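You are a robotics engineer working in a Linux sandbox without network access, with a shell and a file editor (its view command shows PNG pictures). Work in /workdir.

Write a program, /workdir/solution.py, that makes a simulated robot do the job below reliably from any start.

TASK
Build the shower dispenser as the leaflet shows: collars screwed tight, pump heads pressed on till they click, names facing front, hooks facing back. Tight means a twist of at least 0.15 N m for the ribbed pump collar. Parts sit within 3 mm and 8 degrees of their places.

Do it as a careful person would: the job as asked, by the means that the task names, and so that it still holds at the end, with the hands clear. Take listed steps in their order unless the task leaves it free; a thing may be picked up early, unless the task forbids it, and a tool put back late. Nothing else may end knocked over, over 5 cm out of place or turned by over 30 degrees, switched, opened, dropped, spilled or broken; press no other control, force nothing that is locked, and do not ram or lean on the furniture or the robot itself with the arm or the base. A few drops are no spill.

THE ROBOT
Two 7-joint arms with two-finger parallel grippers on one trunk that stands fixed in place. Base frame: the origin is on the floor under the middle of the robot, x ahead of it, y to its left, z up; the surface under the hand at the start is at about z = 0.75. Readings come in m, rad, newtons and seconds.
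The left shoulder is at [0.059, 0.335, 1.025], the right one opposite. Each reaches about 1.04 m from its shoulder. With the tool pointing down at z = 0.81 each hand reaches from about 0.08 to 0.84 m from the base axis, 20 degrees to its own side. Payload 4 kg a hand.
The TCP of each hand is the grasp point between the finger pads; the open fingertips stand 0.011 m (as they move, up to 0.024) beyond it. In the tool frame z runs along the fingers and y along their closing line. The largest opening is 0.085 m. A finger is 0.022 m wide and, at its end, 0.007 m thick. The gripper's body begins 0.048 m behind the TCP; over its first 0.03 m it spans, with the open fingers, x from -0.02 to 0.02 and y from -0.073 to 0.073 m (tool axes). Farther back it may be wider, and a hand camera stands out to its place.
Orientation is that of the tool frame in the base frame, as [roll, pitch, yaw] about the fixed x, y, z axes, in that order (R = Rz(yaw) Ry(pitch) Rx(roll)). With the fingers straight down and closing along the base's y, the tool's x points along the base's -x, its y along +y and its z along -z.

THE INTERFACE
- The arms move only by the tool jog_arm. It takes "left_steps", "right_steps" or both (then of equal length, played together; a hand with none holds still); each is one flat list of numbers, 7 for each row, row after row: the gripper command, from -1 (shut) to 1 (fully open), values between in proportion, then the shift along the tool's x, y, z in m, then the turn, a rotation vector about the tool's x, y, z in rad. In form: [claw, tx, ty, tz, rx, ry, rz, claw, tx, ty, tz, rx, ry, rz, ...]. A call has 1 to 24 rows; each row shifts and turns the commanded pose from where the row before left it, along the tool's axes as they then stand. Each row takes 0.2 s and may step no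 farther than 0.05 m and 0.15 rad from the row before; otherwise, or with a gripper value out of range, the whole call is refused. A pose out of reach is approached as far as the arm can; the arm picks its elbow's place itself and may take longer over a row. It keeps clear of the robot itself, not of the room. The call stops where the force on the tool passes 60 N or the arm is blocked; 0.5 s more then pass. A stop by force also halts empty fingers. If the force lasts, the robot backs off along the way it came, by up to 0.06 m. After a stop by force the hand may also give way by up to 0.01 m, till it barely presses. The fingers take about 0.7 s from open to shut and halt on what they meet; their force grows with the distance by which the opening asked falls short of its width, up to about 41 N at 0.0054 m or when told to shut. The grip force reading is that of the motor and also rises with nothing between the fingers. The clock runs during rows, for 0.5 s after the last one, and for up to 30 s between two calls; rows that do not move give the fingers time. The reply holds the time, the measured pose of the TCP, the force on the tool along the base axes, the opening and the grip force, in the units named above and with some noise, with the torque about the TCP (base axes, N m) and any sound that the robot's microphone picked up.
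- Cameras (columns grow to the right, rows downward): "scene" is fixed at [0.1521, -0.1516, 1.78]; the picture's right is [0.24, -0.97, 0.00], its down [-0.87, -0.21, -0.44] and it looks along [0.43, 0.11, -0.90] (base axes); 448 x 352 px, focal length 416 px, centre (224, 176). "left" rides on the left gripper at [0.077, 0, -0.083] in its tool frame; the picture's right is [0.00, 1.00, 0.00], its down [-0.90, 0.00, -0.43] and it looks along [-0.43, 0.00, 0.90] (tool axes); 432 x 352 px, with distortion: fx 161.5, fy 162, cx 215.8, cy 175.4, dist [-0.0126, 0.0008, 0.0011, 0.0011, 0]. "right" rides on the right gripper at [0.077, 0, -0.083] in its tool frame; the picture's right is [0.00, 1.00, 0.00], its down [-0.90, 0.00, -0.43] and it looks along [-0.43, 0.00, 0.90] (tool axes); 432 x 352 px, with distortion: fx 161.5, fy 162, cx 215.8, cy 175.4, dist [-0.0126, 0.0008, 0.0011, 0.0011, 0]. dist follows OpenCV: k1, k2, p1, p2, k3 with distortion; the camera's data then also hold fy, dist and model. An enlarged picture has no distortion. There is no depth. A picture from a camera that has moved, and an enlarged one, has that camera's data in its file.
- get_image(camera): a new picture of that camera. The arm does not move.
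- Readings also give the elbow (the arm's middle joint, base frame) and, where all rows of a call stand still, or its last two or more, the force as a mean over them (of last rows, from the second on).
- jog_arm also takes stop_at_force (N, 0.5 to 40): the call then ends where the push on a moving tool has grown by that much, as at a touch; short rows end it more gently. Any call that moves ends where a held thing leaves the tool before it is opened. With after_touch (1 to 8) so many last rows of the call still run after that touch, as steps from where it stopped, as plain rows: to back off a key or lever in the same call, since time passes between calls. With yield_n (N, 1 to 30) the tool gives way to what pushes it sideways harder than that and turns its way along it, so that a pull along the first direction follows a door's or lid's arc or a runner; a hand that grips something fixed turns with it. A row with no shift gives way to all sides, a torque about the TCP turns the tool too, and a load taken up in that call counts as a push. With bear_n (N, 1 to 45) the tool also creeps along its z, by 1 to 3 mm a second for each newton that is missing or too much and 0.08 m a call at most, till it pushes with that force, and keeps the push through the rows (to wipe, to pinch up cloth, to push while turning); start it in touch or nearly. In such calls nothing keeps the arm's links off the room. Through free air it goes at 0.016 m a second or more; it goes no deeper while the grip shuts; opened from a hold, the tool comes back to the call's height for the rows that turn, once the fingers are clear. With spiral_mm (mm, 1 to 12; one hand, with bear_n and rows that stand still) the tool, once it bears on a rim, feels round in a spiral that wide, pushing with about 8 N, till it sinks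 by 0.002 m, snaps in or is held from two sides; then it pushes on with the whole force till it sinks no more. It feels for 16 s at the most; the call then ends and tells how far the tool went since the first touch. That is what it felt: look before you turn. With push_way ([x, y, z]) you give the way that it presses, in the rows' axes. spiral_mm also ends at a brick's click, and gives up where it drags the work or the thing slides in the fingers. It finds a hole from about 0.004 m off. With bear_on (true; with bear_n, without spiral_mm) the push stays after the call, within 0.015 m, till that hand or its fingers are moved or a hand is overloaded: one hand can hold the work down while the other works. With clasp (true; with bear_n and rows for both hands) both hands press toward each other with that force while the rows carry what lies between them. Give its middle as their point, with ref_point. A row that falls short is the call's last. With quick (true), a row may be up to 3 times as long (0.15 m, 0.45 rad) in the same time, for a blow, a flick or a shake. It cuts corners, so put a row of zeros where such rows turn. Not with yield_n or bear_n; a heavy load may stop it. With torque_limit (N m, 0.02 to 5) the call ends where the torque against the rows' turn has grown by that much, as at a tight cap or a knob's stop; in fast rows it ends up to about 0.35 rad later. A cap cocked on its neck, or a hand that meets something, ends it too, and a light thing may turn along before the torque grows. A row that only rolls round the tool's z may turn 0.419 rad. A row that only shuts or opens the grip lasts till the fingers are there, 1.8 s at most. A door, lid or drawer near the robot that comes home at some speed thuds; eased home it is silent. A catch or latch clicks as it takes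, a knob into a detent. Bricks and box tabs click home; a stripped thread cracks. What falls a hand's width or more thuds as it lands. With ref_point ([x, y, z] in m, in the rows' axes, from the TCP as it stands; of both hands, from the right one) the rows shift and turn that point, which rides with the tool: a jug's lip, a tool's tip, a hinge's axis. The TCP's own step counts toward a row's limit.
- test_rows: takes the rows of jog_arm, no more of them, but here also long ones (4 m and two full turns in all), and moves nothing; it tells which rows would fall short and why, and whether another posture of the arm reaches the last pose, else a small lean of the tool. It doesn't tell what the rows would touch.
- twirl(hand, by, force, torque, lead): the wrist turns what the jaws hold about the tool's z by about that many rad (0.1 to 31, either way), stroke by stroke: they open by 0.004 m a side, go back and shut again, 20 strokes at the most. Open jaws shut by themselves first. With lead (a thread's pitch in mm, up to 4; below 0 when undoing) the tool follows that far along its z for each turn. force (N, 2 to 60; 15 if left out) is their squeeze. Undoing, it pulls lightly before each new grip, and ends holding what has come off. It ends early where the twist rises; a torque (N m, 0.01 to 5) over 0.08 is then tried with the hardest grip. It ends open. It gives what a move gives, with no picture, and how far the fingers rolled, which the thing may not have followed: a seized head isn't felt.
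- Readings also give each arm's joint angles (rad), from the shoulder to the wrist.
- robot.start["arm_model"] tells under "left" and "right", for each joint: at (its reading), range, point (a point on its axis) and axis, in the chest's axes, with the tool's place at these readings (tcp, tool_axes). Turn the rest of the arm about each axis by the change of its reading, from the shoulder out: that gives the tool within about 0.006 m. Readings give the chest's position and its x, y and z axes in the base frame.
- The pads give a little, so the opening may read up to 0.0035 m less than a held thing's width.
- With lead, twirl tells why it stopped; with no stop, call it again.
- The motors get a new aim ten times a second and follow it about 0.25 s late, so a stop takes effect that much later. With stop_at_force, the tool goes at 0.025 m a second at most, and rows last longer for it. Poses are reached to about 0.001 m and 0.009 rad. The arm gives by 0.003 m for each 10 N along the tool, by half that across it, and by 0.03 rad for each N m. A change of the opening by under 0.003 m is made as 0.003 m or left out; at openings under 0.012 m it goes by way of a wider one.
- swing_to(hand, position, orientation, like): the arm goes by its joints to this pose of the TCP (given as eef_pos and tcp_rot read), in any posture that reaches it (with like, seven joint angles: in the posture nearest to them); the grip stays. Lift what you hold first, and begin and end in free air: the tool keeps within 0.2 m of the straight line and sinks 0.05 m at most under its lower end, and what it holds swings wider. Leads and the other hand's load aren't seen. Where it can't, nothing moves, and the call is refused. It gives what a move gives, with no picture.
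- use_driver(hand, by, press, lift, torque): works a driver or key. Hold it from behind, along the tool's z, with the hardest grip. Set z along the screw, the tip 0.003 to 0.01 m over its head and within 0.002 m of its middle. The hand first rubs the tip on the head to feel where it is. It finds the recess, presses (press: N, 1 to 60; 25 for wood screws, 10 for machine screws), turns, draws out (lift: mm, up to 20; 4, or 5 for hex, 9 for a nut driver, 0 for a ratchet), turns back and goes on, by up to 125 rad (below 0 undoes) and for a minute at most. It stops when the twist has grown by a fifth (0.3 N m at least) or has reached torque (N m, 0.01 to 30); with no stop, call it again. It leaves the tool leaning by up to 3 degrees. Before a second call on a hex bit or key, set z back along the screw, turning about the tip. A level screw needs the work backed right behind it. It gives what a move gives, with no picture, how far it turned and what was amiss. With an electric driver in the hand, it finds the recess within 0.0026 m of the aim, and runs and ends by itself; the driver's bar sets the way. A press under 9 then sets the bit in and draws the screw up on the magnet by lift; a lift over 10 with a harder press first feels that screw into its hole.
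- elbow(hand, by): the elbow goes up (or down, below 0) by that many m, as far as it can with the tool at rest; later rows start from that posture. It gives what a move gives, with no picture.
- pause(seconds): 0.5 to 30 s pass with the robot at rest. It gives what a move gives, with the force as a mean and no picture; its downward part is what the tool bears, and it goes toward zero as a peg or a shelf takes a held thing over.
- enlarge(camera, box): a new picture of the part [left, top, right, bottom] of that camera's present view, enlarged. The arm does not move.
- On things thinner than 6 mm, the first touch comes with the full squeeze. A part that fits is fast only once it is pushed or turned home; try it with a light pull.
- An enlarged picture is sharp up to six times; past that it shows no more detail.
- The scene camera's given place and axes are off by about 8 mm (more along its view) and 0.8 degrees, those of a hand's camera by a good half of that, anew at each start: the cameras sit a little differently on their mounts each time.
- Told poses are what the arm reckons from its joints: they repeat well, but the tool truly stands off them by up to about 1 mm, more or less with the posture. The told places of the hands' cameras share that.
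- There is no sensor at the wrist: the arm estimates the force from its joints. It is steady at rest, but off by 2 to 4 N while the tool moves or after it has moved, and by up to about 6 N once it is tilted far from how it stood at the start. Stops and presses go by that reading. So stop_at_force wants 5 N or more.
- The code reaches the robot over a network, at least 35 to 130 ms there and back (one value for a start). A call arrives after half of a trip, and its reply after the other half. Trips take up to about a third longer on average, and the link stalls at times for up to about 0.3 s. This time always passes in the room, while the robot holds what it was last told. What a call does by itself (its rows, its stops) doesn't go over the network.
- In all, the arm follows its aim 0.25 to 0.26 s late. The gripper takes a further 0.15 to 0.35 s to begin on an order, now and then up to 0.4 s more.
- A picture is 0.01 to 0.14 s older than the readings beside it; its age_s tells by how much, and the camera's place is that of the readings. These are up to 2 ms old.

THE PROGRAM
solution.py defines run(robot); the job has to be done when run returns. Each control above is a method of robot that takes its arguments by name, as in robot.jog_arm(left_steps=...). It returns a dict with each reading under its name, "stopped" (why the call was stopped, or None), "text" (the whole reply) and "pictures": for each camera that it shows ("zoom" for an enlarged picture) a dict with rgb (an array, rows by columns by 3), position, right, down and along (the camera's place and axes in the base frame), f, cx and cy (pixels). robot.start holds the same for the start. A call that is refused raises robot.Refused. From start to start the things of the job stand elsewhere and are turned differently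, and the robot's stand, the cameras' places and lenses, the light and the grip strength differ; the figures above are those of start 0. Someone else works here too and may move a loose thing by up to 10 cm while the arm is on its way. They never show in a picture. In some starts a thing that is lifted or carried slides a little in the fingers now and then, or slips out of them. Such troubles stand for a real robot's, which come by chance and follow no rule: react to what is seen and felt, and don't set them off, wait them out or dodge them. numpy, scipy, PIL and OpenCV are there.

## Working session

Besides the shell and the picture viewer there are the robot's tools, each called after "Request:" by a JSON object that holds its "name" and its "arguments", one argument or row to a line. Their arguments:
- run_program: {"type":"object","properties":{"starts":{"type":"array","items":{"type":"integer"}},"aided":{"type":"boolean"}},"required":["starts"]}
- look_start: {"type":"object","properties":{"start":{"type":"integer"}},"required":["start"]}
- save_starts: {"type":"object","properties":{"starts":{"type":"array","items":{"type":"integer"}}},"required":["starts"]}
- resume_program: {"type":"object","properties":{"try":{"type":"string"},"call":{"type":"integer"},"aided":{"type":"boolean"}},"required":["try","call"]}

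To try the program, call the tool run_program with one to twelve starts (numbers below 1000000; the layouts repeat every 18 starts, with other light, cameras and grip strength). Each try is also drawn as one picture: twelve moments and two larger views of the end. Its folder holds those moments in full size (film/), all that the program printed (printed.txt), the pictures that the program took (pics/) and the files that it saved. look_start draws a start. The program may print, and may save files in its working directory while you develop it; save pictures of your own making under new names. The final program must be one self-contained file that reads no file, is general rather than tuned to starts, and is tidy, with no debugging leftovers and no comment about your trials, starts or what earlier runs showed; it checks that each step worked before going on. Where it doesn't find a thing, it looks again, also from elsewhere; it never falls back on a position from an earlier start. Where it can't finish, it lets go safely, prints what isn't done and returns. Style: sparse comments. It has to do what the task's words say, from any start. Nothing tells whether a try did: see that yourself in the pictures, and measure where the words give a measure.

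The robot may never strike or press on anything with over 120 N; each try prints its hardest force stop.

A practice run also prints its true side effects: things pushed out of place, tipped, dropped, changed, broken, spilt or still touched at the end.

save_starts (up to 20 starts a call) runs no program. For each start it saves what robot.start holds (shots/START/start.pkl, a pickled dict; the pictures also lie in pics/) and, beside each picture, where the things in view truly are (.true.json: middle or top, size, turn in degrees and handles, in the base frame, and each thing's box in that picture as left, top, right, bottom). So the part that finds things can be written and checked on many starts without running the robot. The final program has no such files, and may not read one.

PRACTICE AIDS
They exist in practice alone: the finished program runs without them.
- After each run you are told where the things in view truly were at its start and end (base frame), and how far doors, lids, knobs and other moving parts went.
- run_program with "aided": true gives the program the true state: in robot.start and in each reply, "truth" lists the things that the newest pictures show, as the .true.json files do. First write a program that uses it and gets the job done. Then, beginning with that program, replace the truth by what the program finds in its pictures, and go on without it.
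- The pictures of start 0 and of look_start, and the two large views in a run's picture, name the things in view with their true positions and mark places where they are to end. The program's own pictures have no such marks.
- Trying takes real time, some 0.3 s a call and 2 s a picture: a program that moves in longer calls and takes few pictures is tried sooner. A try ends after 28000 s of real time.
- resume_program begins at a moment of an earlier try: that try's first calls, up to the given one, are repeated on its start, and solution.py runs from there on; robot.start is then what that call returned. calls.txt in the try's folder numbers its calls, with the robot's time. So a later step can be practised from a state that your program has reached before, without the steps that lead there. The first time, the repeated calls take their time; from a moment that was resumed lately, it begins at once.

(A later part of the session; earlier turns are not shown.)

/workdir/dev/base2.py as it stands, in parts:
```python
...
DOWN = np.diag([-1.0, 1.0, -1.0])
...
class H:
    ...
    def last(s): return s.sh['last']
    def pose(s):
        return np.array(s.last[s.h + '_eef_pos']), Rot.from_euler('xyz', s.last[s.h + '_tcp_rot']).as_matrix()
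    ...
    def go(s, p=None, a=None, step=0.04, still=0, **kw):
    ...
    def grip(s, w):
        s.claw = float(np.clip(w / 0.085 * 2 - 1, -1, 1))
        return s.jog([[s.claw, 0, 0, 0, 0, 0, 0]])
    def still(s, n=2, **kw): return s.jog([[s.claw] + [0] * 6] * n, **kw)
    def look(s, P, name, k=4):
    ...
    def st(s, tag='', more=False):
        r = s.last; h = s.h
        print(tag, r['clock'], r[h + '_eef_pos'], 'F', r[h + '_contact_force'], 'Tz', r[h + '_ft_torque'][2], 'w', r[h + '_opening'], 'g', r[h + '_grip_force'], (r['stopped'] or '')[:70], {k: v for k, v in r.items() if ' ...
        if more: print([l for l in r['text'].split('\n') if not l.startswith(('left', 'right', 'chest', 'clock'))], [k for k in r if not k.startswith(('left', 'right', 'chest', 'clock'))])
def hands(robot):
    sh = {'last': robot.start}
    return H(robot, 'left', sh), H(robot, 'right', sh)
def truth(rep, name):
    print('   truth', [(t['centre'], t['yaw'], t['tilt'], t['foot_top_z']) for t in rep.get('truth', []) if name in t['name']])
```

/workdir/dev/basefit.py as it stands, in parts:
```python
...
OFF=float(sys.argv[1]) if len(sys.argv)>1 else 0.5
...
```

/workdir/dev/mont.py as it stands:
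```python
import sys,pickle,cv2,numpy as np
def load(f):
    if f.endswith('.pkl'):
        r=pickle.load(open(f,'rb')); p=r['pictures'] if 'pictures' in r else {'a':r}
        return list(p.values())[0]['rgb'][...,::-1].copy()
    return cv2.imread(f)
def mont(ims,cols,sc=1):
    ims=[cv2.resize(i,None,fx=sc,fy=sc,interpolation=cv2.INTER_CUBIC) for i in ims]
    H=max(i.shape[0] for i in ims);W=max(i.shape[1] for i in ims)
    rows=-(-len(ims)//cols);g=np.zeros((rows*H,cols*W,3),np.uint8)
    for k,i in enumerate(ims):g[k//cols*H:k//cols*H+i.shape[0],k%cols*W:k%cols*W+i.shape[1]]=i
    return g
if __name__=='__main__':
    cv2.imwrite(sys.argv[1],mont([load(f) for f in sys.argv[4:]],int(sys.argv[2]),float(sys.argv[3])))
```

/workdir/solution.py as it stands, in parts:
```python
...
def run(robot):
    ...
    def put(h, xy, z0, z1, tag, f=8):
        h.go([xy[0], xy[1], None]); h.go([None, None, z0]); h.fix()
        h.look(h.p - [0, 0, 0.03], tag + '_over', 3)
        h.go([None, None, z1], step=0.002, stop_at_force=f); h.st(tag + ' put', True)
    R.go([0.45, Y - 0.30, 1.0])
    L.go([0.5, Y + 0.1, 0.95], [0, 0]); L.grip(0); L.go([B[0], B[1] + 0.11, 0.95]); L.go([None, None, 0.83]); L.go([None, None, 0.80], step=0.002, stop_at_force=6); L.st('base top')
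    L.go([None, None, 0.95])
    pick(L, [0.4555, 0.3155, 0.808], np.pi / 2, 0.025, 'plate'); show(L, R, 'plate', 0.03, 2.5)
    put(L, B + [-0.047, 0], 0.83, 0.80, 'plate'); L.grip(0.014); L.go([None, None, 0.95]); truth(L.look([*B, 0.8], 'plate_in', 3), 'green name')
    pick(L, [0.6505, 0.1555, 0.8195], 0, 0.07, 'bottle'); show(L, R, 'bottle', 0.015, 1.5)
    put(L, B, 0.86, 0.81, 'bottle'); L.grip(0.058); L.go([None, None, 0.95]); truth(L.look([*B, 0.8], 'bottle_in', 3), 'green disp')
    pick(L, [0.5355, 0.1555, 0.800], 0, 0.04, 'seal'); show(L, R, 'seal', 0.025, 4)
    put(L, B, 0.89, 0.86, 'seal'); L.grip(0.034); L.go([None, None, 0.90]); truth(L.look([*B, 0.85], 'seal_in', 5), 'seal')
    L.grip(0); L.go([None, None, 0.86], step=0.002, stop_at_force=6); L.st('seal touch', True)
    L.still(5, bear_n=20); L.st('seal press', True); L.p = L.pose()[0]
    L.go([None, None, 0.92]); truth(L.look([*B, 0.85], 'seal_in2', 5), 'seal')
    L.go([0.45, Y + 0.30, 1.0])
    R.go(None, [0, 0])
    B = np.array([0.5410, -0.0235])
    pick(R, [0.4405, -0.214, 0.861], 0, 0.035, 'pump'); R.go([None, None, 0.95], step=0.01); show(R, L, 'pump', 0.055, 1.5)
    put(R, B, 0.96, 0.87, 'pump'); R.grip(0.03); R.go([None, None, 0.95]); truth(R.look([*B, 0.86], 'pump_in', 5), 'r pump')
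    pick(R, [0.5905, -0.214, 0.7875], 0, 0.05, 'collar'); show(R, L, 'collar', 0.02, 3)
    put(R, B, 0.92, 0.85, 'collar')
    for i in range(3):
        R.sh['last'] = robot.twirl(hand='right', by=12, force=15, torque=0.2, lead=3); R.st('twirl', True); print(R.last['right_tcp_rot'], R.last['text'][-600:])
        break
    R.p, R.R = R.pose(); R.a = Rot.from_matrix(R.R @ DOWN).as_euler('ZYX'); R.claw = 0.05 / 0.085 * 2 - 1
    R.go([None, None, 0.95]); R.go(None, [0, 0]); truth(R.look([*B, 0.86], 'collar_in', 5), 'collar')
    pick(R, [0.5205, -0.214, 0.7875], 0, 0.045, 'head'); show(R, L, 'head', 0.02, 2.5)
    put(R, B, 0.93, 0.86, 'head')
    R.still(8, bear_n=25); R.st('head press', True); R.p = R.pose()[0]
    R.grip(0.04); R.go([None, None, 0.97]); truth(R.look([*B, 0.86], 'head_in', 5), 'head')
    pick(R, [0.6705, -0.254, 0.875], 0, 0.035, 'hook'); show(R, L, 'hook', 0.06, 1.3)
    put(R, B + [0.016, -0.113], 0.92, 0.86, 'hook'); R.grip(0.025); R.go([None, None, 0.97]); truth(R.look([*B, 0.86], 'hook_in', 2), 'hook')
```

View /workdir/tmp/a.png

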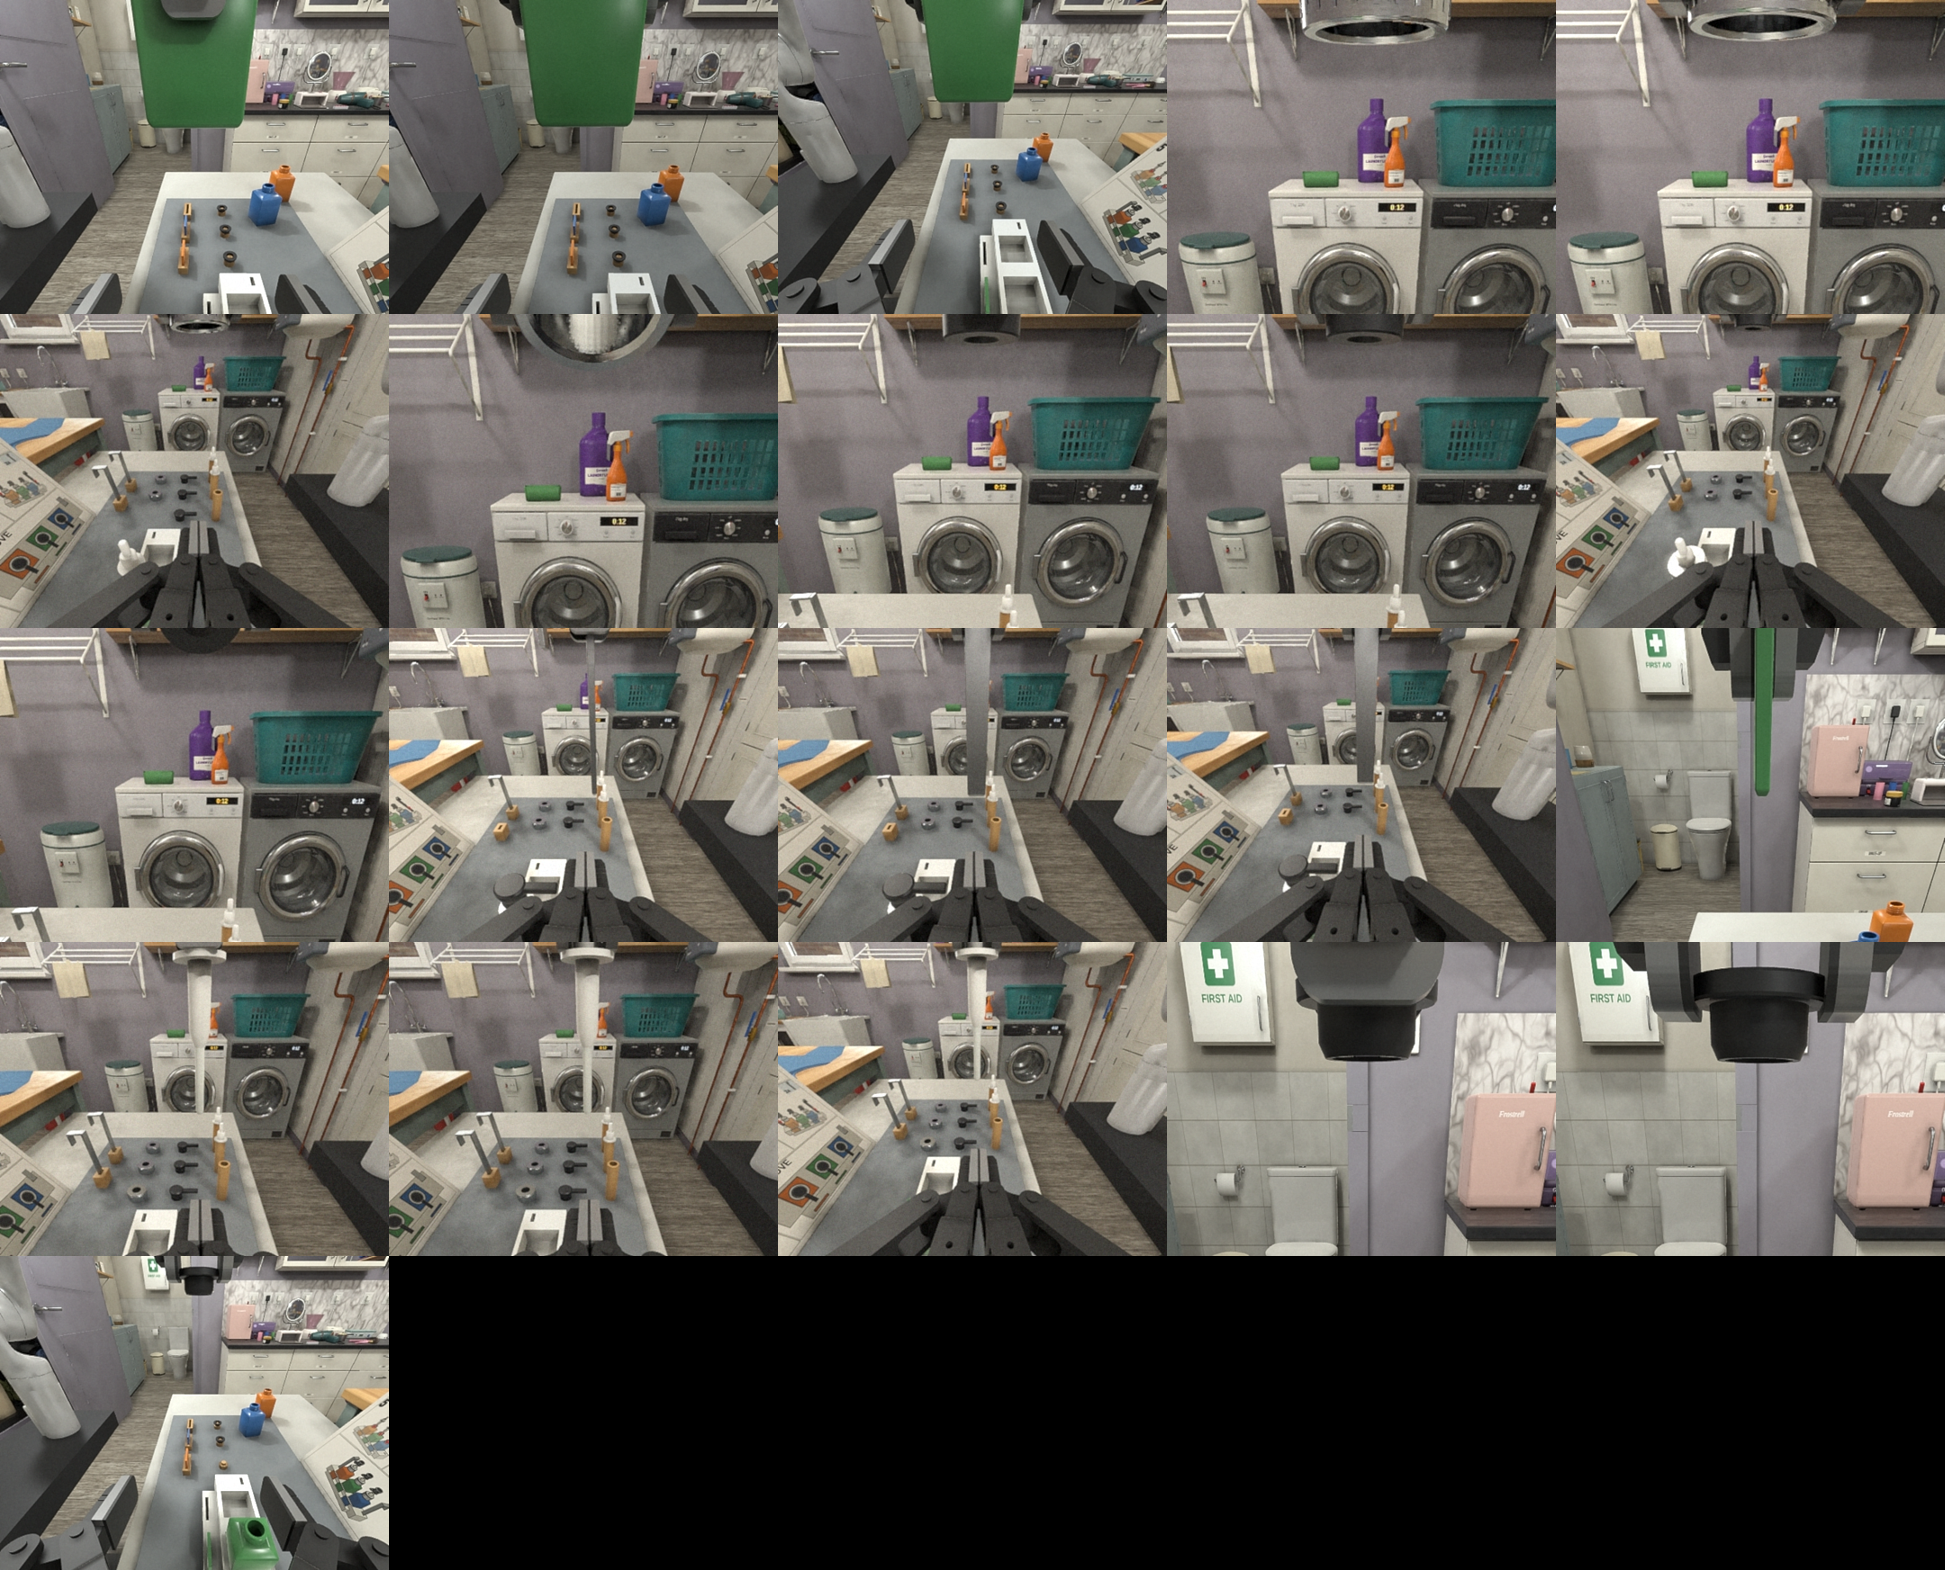

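View /workdir/tmp/b.png

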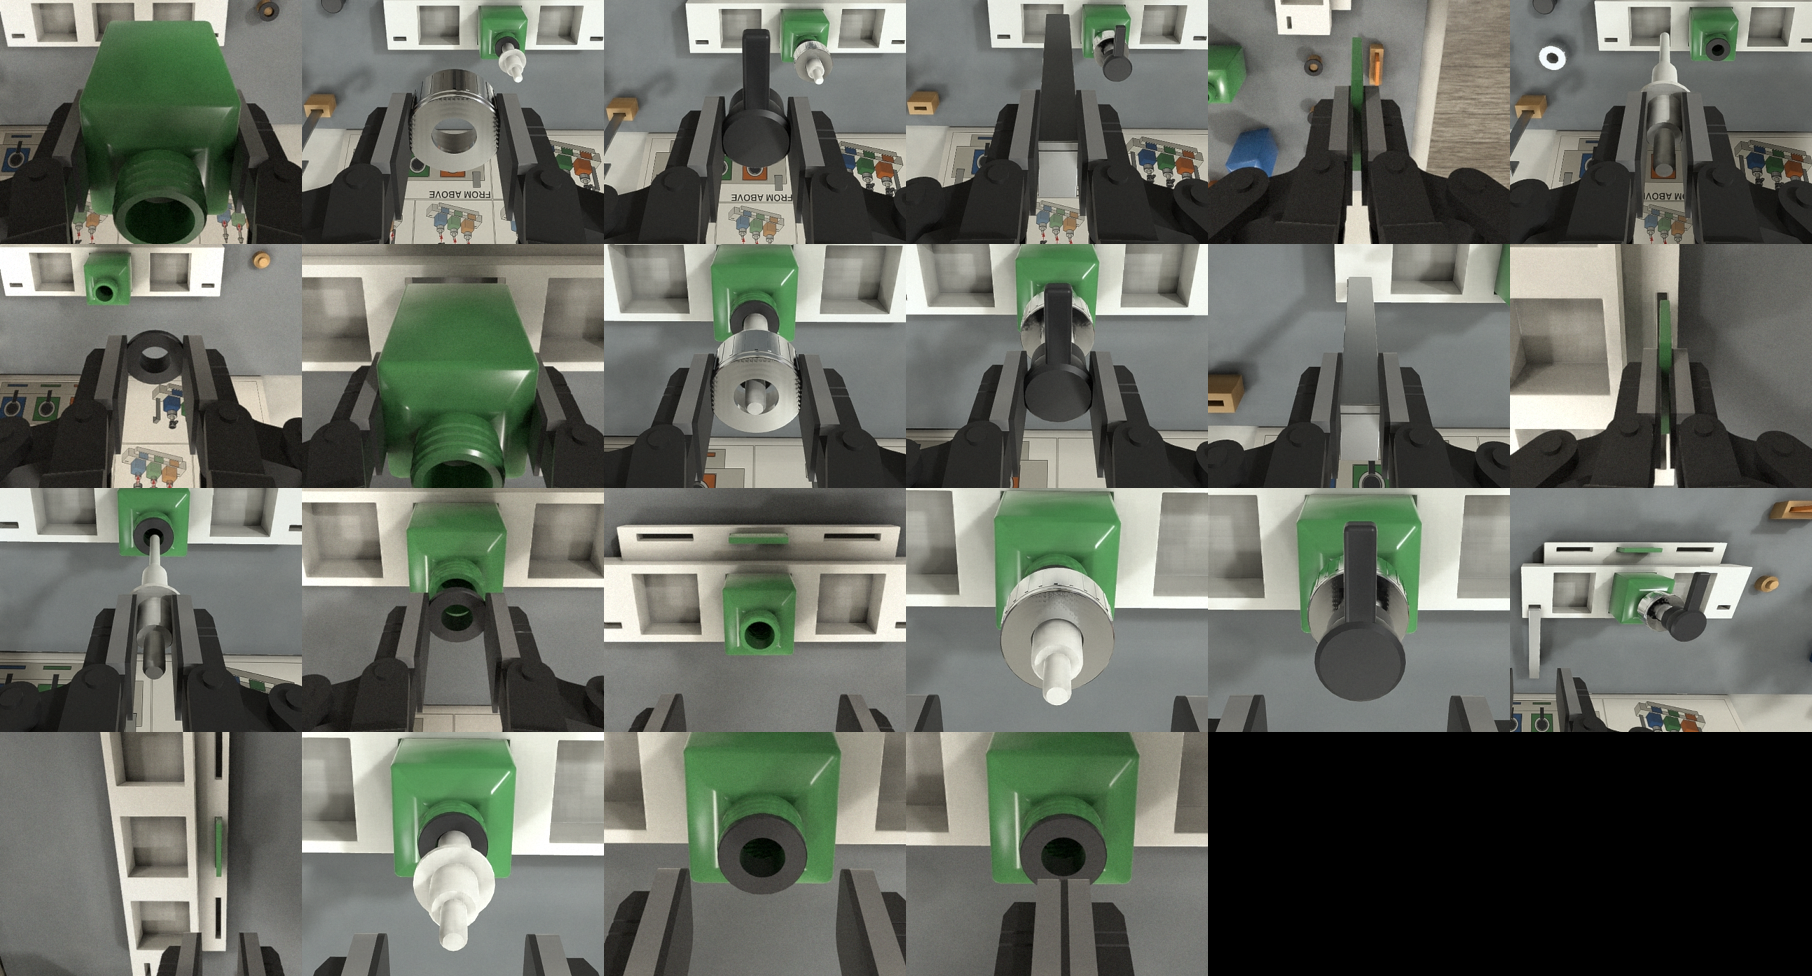

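```bash
cd /workdir
cat dev/base2.py > solution.py; cat >> solution.py <<'EOF'

def run(robot):
    L, R = hands(robot)
    Y = -0.025
    B = np.array([0.5408, -0.0242])
    def show(h, o, name, dz, k):
        sg = 1 if h is L else -1
        h.go([None, None, 1.03]); h.go([0.48, Y + sg * 0.08, 1.03], still=3)
        o.go([0.48, Y - sg * 0.25, 0.97], [-sg * np.pi / 2, 1.35]); o.go([0.48, Y - sg * 0.02, 0.945], still=4)
        o.look(h.p - [0, 0, dz], name + '_side', k)
        if name in ('head', 'plate'): o.look(h.p + [0, 0, 0.01], name + '_side3', 1.5)
        if name in ('hook', 'plate', 'head'):
            a = h.a.copy()
            h.go(None, [sg * np.pi / 2 - a[0], 0], still=3)
            o.look(h.p - [0, 0, dz], name + '_side2', k)
            o.look(h.p + [0, 0, 0.01], name + '_side4', 1.5)
            h.go(None, a)
        o.go([0.45, Y - sg * 0.30, 1.0])
    def pick(h, p, yaw, w, tag):
        h.grip(w); h.go([p[0], p[1], 0.95], [yaw, 0]); h.go([p[0], p[1], p[2] + 0.01]); h.go(p, step=0.005, still=2)
        h.grip(0); h.st(tag + ' gripped')
        h.go([None, None, p[2] + 0.03], step=0.005)
    def put(h, xy, z0, z1, tag, zin, f=6):
        h.go([xy[0], xy[1], None]); h.go([None, None, z0], still=2)
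        print('err', (h.p - h.pose()[0]) * 1000)
        h.go([None, None, z1], step=0.002, stop_at_force=f); h.st(tag + ' put')
        if h.pose()[0][2] > zin:
            t = h.still(2, bear_n=10, spiral_mm=3); h.st('spiral', True); h.p = h.pose()[0]
    R.go([0.45, Y - 0.30, 1.0])
    pick(L, [0.4555, 0.3155, 0.808], np.pi / 2, 0.025, 'plate'); show(L, R, 'plate', 0.03, 3)
    put(L, B + [-0.047 + 0.0015, 0.001], 0.83, 0.80, 'plate', 0.815); L.grip(0.014); L.go([None, None, 0.95]); truth(L.look([*B, 0.8], 'plate_in', 3), 'green name')
    pick(L, [0.6505, 0.1555, 0.8195], 0, 0.07, 'bottle'); show(L, R, 'bottle', 0.015, 2)
    put(L, B + [0.002, 0.001], 0.86, 0.81, 'bottle', 0.835); L.grip(0.058); L.go([None, None, 0.95]); truth(L.look([*B, 0.8], 'bottle_in', 3), 'green disp')
    pick(L, [0.5355, 0.1555, 0.800], 0, 0.04, 'seal'); show(L, R, 'seal', 0.025, 6)
    put(L, B + [0.0015, 0], 0.89, 0.86, 'seal', 0.880); L.grip(0.034); L.go([None, None, 0.90]); truth(L.look([*B, 0.85], 'seal_in', 5), 'seal')
    L.go([0.45, Y + 0.30, 1.0])
    R.go(None, [0, 0])
    B = np.array([0.5410, -0.0235])
    pick(R, [0.4405, -0.214, 0.861], 0, 0.035, 'pump'); R.go([None, None, 0.95], step=0.01); show(R, L, 'pump', 0.04, 1.8)
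    put(R, B + [0, 0.001], 0.96, 0.87, 'pump', 0.89); R.grip(0.03); R.go([None, None, 0.95]); truth(R.look([*B, 0.86], 'pump_in', 5), 'r pump')
    pick(R, [0.5905, -0.214, 0.7875], 0, 0.05, 'collar'); show(R, L, 'collar', 0.02, 5)
    put(R, B, 0.92, 0.85, 'collar', 0.89)
    for i in range(4):
        R.sh['last'] = robot.twirl(hand='right', by=5, force=15, torque=0.2, lead=3); R.st('twirl', True); print(R.last['right_tcp_rot'])
        truth(R.look([*B, 0.86], f'collar_tw{i}', 5), 'collar')
        if R.last['stopped']: break
    R.p, R.R = R.pose(); R.a = Rot.from_matrix(R.R @ DOWN).as_euler('ZYX'); R.claw = 0.05 / 0.085 * 2 - 1
    if R.a[0] > 0.7: R.a[0] -= 2 * np.pi
    R.go([None, None, 0.95]); R.go(None, [0, 0]); truth(R.look([*B, 0.86], 'collar_in', 5), 'collar')
    pick(R, [0.5205, -0.214, 0.7875], 0, 0.045, 'head'); show(R, L, 'head', 0.02, 3)
    put(R, B, 0.93, 0.86, 'head', 1)
    R.still(8, bear_n=25); R.st('head press', True); R.p = R.pose()[0]
    R.grip(0.04); R.go([None, None, 0.97]); truth(R.look([*B, 0.86], 'head_in', 5), 'head')
    pick(R, [0.6725, -0.254, 0.875], 0, 0.035, 'hook'); show(R, L, 'hook', 0.06, 1.6)
    put(R, B + [0.016 + 0.003, -0.113], 0.92, 0.86, 'hook', 0.90); R.grip(0.025); R.go([None, None, 0.97]); truth(R.look([*B, 0.86], 'hook_in', 2), 'hook')
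EOF
```

```text
(no output)
```

Request:
{"name": "run_program", "arguments": {
  "starts": [1],
  "aided": true
}}

```text
start 1: the program ran to its end; ended at 377 s after 157 calls; force stops 0; side effects: none; picture: runs/007_start1/film.png
truly, at the start (base frame, m): orange dispenser bottle middle [0.689, 0.394, 0.803], turned 2.0 degrees; neck seal middle [0.535, 0.315, 0.775], turned -90.0 degrees; dispenser pump middle [0.44, -0.215, 0.814], turned -90.0 degrees; orange name plate middle [0.455, 0.155, 0.78], turned -90.0 degrees; green dispenser bottle middle [0.65, 0.155, 0.803], turned -90.0 degrees; neck seal middle [0.535, 0.235, 0.775], turned -90.0 degrees; dispenser pump middle [0.44, -0.295, 0.814], turned -90.0 degrees; green name plate middle [0.455, 0.315, 0.78], turned -90.0 degrees; blue dispenser bottle middle [0.623, 0.291, 0.803], turned -166.0 degrees; neck seal middle [0.535, 0.155, 0.775], turned -90.0 degrees; dispenser pump middle [0.44, -0.375, 0.814], turned -90.0 degrees; blue name plate middle [0.455, 0.235, 0.78], turned -90.0 degrees; hanging hook middle [0.679, -0.255, 0.814], turned -90.0 degrees; hanging hook middle [0.679, -0.335, 0.814], turned -90.0 degrees; ribbed pump collar middle [0.59, -0.215, 0.769], turned -90.0 degrees; pump head middle [0.507, -0.215, 0.77], turned -90.0 degrees
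truly, at the end (base frame, m): orange dispenser bottle middle [0.689, 0.394, 0.803], turned 2.0 degrees; neck seal middle [0.535, 0.315, 0.775], turned -90.0 degrees; dispenser pump middle [0.541, -0.026, 0.842], turned -120.0 degrees; orange name plate middle [0.455, 0.155, 0.78], turned -90.0 degrees; green dispenser bottle middle [0.541, -0.024, 0.811], turned -90.0 degrees; neck seal middle [0.535, 0.235, 0.775], turned -90.0 degrees; dispenser pump middle [0.44, -0.295, 0.814], turned -90.0 degrees; green name plate middle [0.495, -0.024, 0.784], turned -90.0 degrees; blue dispenser bottle middle [0.623, 0.291, 0.803], turned -166.0 degrees; neck seal middle [0.541, -0.025, 0.852], turned -116.0 degrees; dispenser pump middle [0.44, -0.375, 0.814], turned -90.0 degrees; blue name plate middle [0.455, 0.235, 0.78], turned -90.0 degrees; hanging hook middle [0.612, -0.137, 0.78], turned -90.0 degrees; hanging hook middle [0.68, -0.335, 0.814], turned -90.0 degrees; ribbed pump collar middle [0.541, -0.024, 0.86], turned 147.0 degrees; pump head middle [0.528, -0.023, 0.899], turned -90.0 degrees
ged by as muc 
spiral 196.5 [0.5393, -0.0231, 0.8905] F [-0.2, 1.0, 0.2] Tz 0.16 w 0.0312 g 45.5 stopped in row 2 (right hand): it sank and bears again, or is held fro 
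['the right tool went since the first touch: [-0.0008, 0.0, -0.0143]', 'stopped in row 2 (right hand): it sank and bears again, or is held from two sides; the commanded pose is now the measured one'] ['stopped', 'text', 'the right tool went since the first touch', 'stopped in row 2 (right hand)', 'truth', 'pictures']
twirl 207.7 [0.5398, -0.0237, 0.8889] F [-1.0, 2.1, -0.4] Tz 0.02 w 0.0476 g 0.0  
['fingers rolled: 4.992', 'strokes: 2'] ['stopped', 'text', 'fingers rolled', 'strokes', 'truth', 'pictures']
[-3.133, -0.007, -1.855]
   truth [([0.54, -0.024, 0.876], -17.0, 1, [0.867, 0.885])]
twirl 239.8 [0.5402, -0.0236, 0.889] F [-1.3, 1.1, 0.1] Tz 0.06 w 0.0476 g 0.0  
['fingers rolled: 4.992', 'strokes: 3'] ['stopped', 'text', 'fingers rolled', 'strokes', 'truth', 'pictures']
[-3.142, -0.014, -0.557]
   truth [([0.541, -0.024, 0.876], 58.0, 1, [0.867, 0.885])]
twirl 261.7 [0.5405, -0.0242, 0.8885] F [-0.7, 2.0, -0.2] Tz 0.02 w 0.0476 g 0.0  
['fingers rolled: 4.992', 'strokes: 3'] ['stopped', 'text', 'fingers rolled', 'strokes', 'truth', 'pictures']
[-3.128, 0.0, -2.414]
   truth [([0.541, -0.024, 0.876], 131.0, 1, [0.867, 0.885])]
twirl 293.9 [0.5394, -0.0232, 0.8881] F [-0.6, 1.9, 0.2] Tz 0.01 w 0.0476 g 0.0  
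['fingers rolled: 4.992', 'strokes: 3'] ['stopped', 'text', 'fingers rolled', 'strokes', 'truth', 'pictures']
[-3.14, -0.021, -1.114]
   truth [([0.539, -0.023, 0.876], -155.0, 1, [0.867, 0.885])]
   truth [([0.539, -0.023, 0.876], -155.0, 1, [0.867, 0.885])]
head gripped 310.5 [0.5219, -0.2138, 0.7865] F [-0.2, 1.6, 0.7] Tz 0.17 w 0.0247 g 45.9  
err [-0.3  0.4 -4.1]
head put 334.5 [0.5417, -0.0239, 0.9339] F [-0.5, 1.8, 1.8] Tz 0.08 w 0.0247 g 46.6 stopped in row 4 (right hand): the force on the tool changed by as muc 
head press 336.7 [0.5422, -0.0225, 0.9156] F [0.6, 2.8, 14.6] Tz 0.06 w 0.0247 g 45.5  
[] ['stopped', 'text', 'truth', 'pictures']
   truth [([0.528, -0.023, 0.899], -90.0, 0, [0.889, 0.91])]
hook gripped 348.9 [0.6722, -0.2553, 0.8645] F [-0.8, 1.8, 1.3] Tz 0.05 w 0.014 g 45.8  
err [ 1.2  1.  11.6]
hook put 373.4 [0.559, -0.1374, 0.8973] F [-2.3, 1.9, -0.1] Tz 0.08 w 0.014 g 45.5 stopped in row 10 (right hand): the force on the tool changed by as mu 
   truth [([0.612, -0.137, 0.78], -90.0, 96, [0.76, 0.799]), ([0.68, -0.335, 0.814], -90.0, 4, [0.759, 0.869])]
```

```bash
cd /workdir/runs/007_start1; grep -v "^left_\|^right_\|^chest" printed.txt | head -30 | sed 's/\[.stopped., .text.*//' | cut -c1-230; cd /workdir
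cat > dev/ortho.py <<'EOF'
import pickle,numpy as np,cv2,sys
from scipy.spatial.transform import Rotation as Rot
sys.path.insert(0,'dev')
from mont import mont
M={'right':np.array([.06,.13,3.36,-3.67,-4.6,-6.2])/1e3,'left':np.array([-.79,1.6,-1.34,-4.11,-4.77,-5.03])/1e3}
def ortho(f,h,org,ex,ez,xr,zr,ppm=7):
    r=pickle.load(open(f,'rb'));p=r['pictures']['zoom'];m=M[h]
    U,_,W=np.linalg.svd(np.c_[p['right'],p['down'],p['along']]);A0=U@W
    A=A0@Rot.from_rotvec(m[3:]).as_matrix();c=p['position']+A0@m[:3]
    if org is None:
        o='left' if h=='right' else 'right';org=np.array(r['readings'][o+'_eef_pos'])
    xs=np.arange(xr[0],xr[1],1/ppm);zs=np.arange(zr[1],zr[0],-1/ppm)
    P=np.array(org)+xs[None,:,None]/1e3*np.array(ex)+zs[:,None,None]/1e3*np.array(ez)
    d=(P-c)@A;uv=(d[...,:2]/d[...,2:]*p['f']+[p['cx']-.5,p['cy']-.5]).astype(np.float32)
    im=cv2.remap(p['rgb'][...,::-1].copy(),uv[...,0],uv[...,1],cv2.INTER_CUBIC)
    im=(255*(im/255.)**0.7).astype(np.uint8)
    for x in range(-100,100,5):
        u=int((x-xr[0])*ppm);cv2.line(im,(u,0),(u,8),(0,255,255),1)
        if x%10==0:cv2.putText(im,str(x),(u-8,20),0,.35,(0,255,255))
        for z in range(-200,200,5):cv2.circle(im,(u,int((zr[1]-z)*ppm)),1,(0,0,255) if x%10==0 and z%10==0 else (255,255,0),-1)
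    for z in range(-200,200,10):cv2.putText(im,str(z),(0,int((zr[1]-z)*ppm)+4),0,.35,(0,255,255))
    return im
if __name__=='__main__':
    d='runs/007_start1/';X=[1,0,0];Z=[0,0,1]
    a=np.hstack([ortho(d+'pump_side.pkl','left',None,X,Z,(-20,20),(-105,15)),ortho(d+'hook_side.pkl','left',None,X,Z,(-20,35),(-115,5)),
       np.vstack([ortho(d+'seal_side.pkl','right',None,X,Z,(-35,20),(-35,-10)),ortho(d+'collar_side.pkl','left',None,X,Z,(-35,20),(-35,0)),ortho(d+'head_side.pkl','left',None,X,Z,(-40,15),(-32,-2)),ortho(d+'head_side2.pkl','left',None,X,Z,(-35,20),(-32,-2))]),
       ortho(d+'plate_side4.pkl','right',None,X,Z,(-10,60),(-50,70))])
    cv2.imwrite('tmp/a.png',a)
EOF
python3 dev/ortho.py
```

```text
plate gripped 10.7 [0.4552, 0.3147, 0.8087] F [-2.6, 0.3, -0.2] Tz 0.05 w 0.0039 g 42.0  
err [-0.1  0.9 -1.1]
plate put 40.6 [0.4953, -0.0241, 0.8126] F [1.4, -2.1, 1.1] Tz 0.08 w 0.0039 g 42.0 stopped in row 11 (left hand): the force on the tool changed by as muc 
   truth [([0.495, -0.024, 0.784], -90.0, 0, [0.766, 0.802])]
bottle gripped 53.3 [0.6508, 0.1553, 0.8198] F [0.6, -0.4, 1.9] Tz 0.05 w 0.046 g 45.0  
err [ 0.1  0.4 -0.1]
bottle put 74.5 [0.5431, -0.0242, 0.828] F [0.9, 0.8, 0.6] Tz 0.15 w 0.046 g 44.9 stopped in row 20 (left hand): the force on the tool changed by as muc 
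   truth [([0.543, -0.024, 0.811], -90.0, 0, [0.768, 0.854])]
seal gripped 84.3 [0.5352, 0.1544, 0.8003] F [-0.1, 1.3, 0.7] Tz -0.02 w 0.0216 g 45.8  
err [-1.11022302e-13  3.00000000e-01 -1.00000000e-01]
seal put 103.4 [0.5426, -0.0245, 0.8771] F [-0.5, 0.1, 0.6] Tz 0.07 w 0.0221 g 45.4 stopped in row 10 (left hand): the force on the tool changed by as muc 
   truth [([0.535, 0.315, 0.775], -90.0, 0, [0.77, 0.78]), ([0.535, 0.235, 0.775], -90.0, 0, [0.77, 0.78]), ([0.542, -0.025, 0.852], -90.0, 0, [0.847, 0.857])]
pump gripped 121.8 [0.441, -0.2158, 0.8603] F [0.7, 4.0, 2.5] Tz 0.07 w 0.014 g 45.9  
err [-0.5  3.   2.4]
pump put 148.9 [0.5412, -0.025, 0.9096] F [-0.4, 1.4, 0.0] Tz 0.02 w 0.014 g 46.1 stopped in row 4 (right hand): the force on the tool changed by as muc 
spiral 166.1 [0.5411, -0.0244, 0.9066] F [0.3, -0.3, 9.8] Tz -0.02 w 0.014 g 45.7  
['the right tool went since the first touch: [-0.0002, 0.0006, -0.0032]'] 
   truth [([0.541, -0.025, 0.86], -89.0, 1, [0.808, 0.913]), ([0.44, -0.295, 0.814], -90.0, 0, [0.762, 0.866]), ([0.44, -0.375, 0.814], -90.0, 0, [0.762, 0.866])]
collar gripped 176.7 [0.59, -0.2133, 0.7835] F [0.1, 2.1, 3.0] Tz 0.15 w 0.0312 g 46.6  
err [ 1.1 -0.3  5.3]
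collar put 193.6 [0.5403, -0.0236, 0.9048] F [-0.4, 1.8, 1.4] Tz 0.11 w 0.0312 g 45.5 stopped in row 8 (right hand): the force on the tool changed by as muc 
spiral 196.5 [0.5393, -0.0231, 0.8905] F [-0.2, 1.0, 0.2] Tz 0.16 w 0.0312 g 45.5 stopped in row 2 (right hand): it sank and bears again, or is held fro 
['the right tool went since the first touch: [-0.0008, 0.0, -0.0143]', 'stopped in row 2 (right hand): it sank and bears again, or is held from two sides; the commanded pose is now the measured one'] 
twirl 207.7 [0.5398, -0.0237, 0.8889] F [-1.0, 2.1, -0.4] Tz 0.02 w 0.0476 g 0.0  
['fingers rolled: 4.992', 'strokes: 2'] 
[-3.133, -0.007, -1.855]
   truth [([0.54, -0.024, 0.876], -17.0, 1, [0.867, 0.885])]
twirl 239.8 [0.5402, -0.0236, 0.889] F [-1.3, 1.1, 0.1] Tz 0.06 w 0.0476 g 0.0  
['fingers rolled: 4.992', 'strokes: 3'] 
[-3.142, -0.014, -0.557]
```

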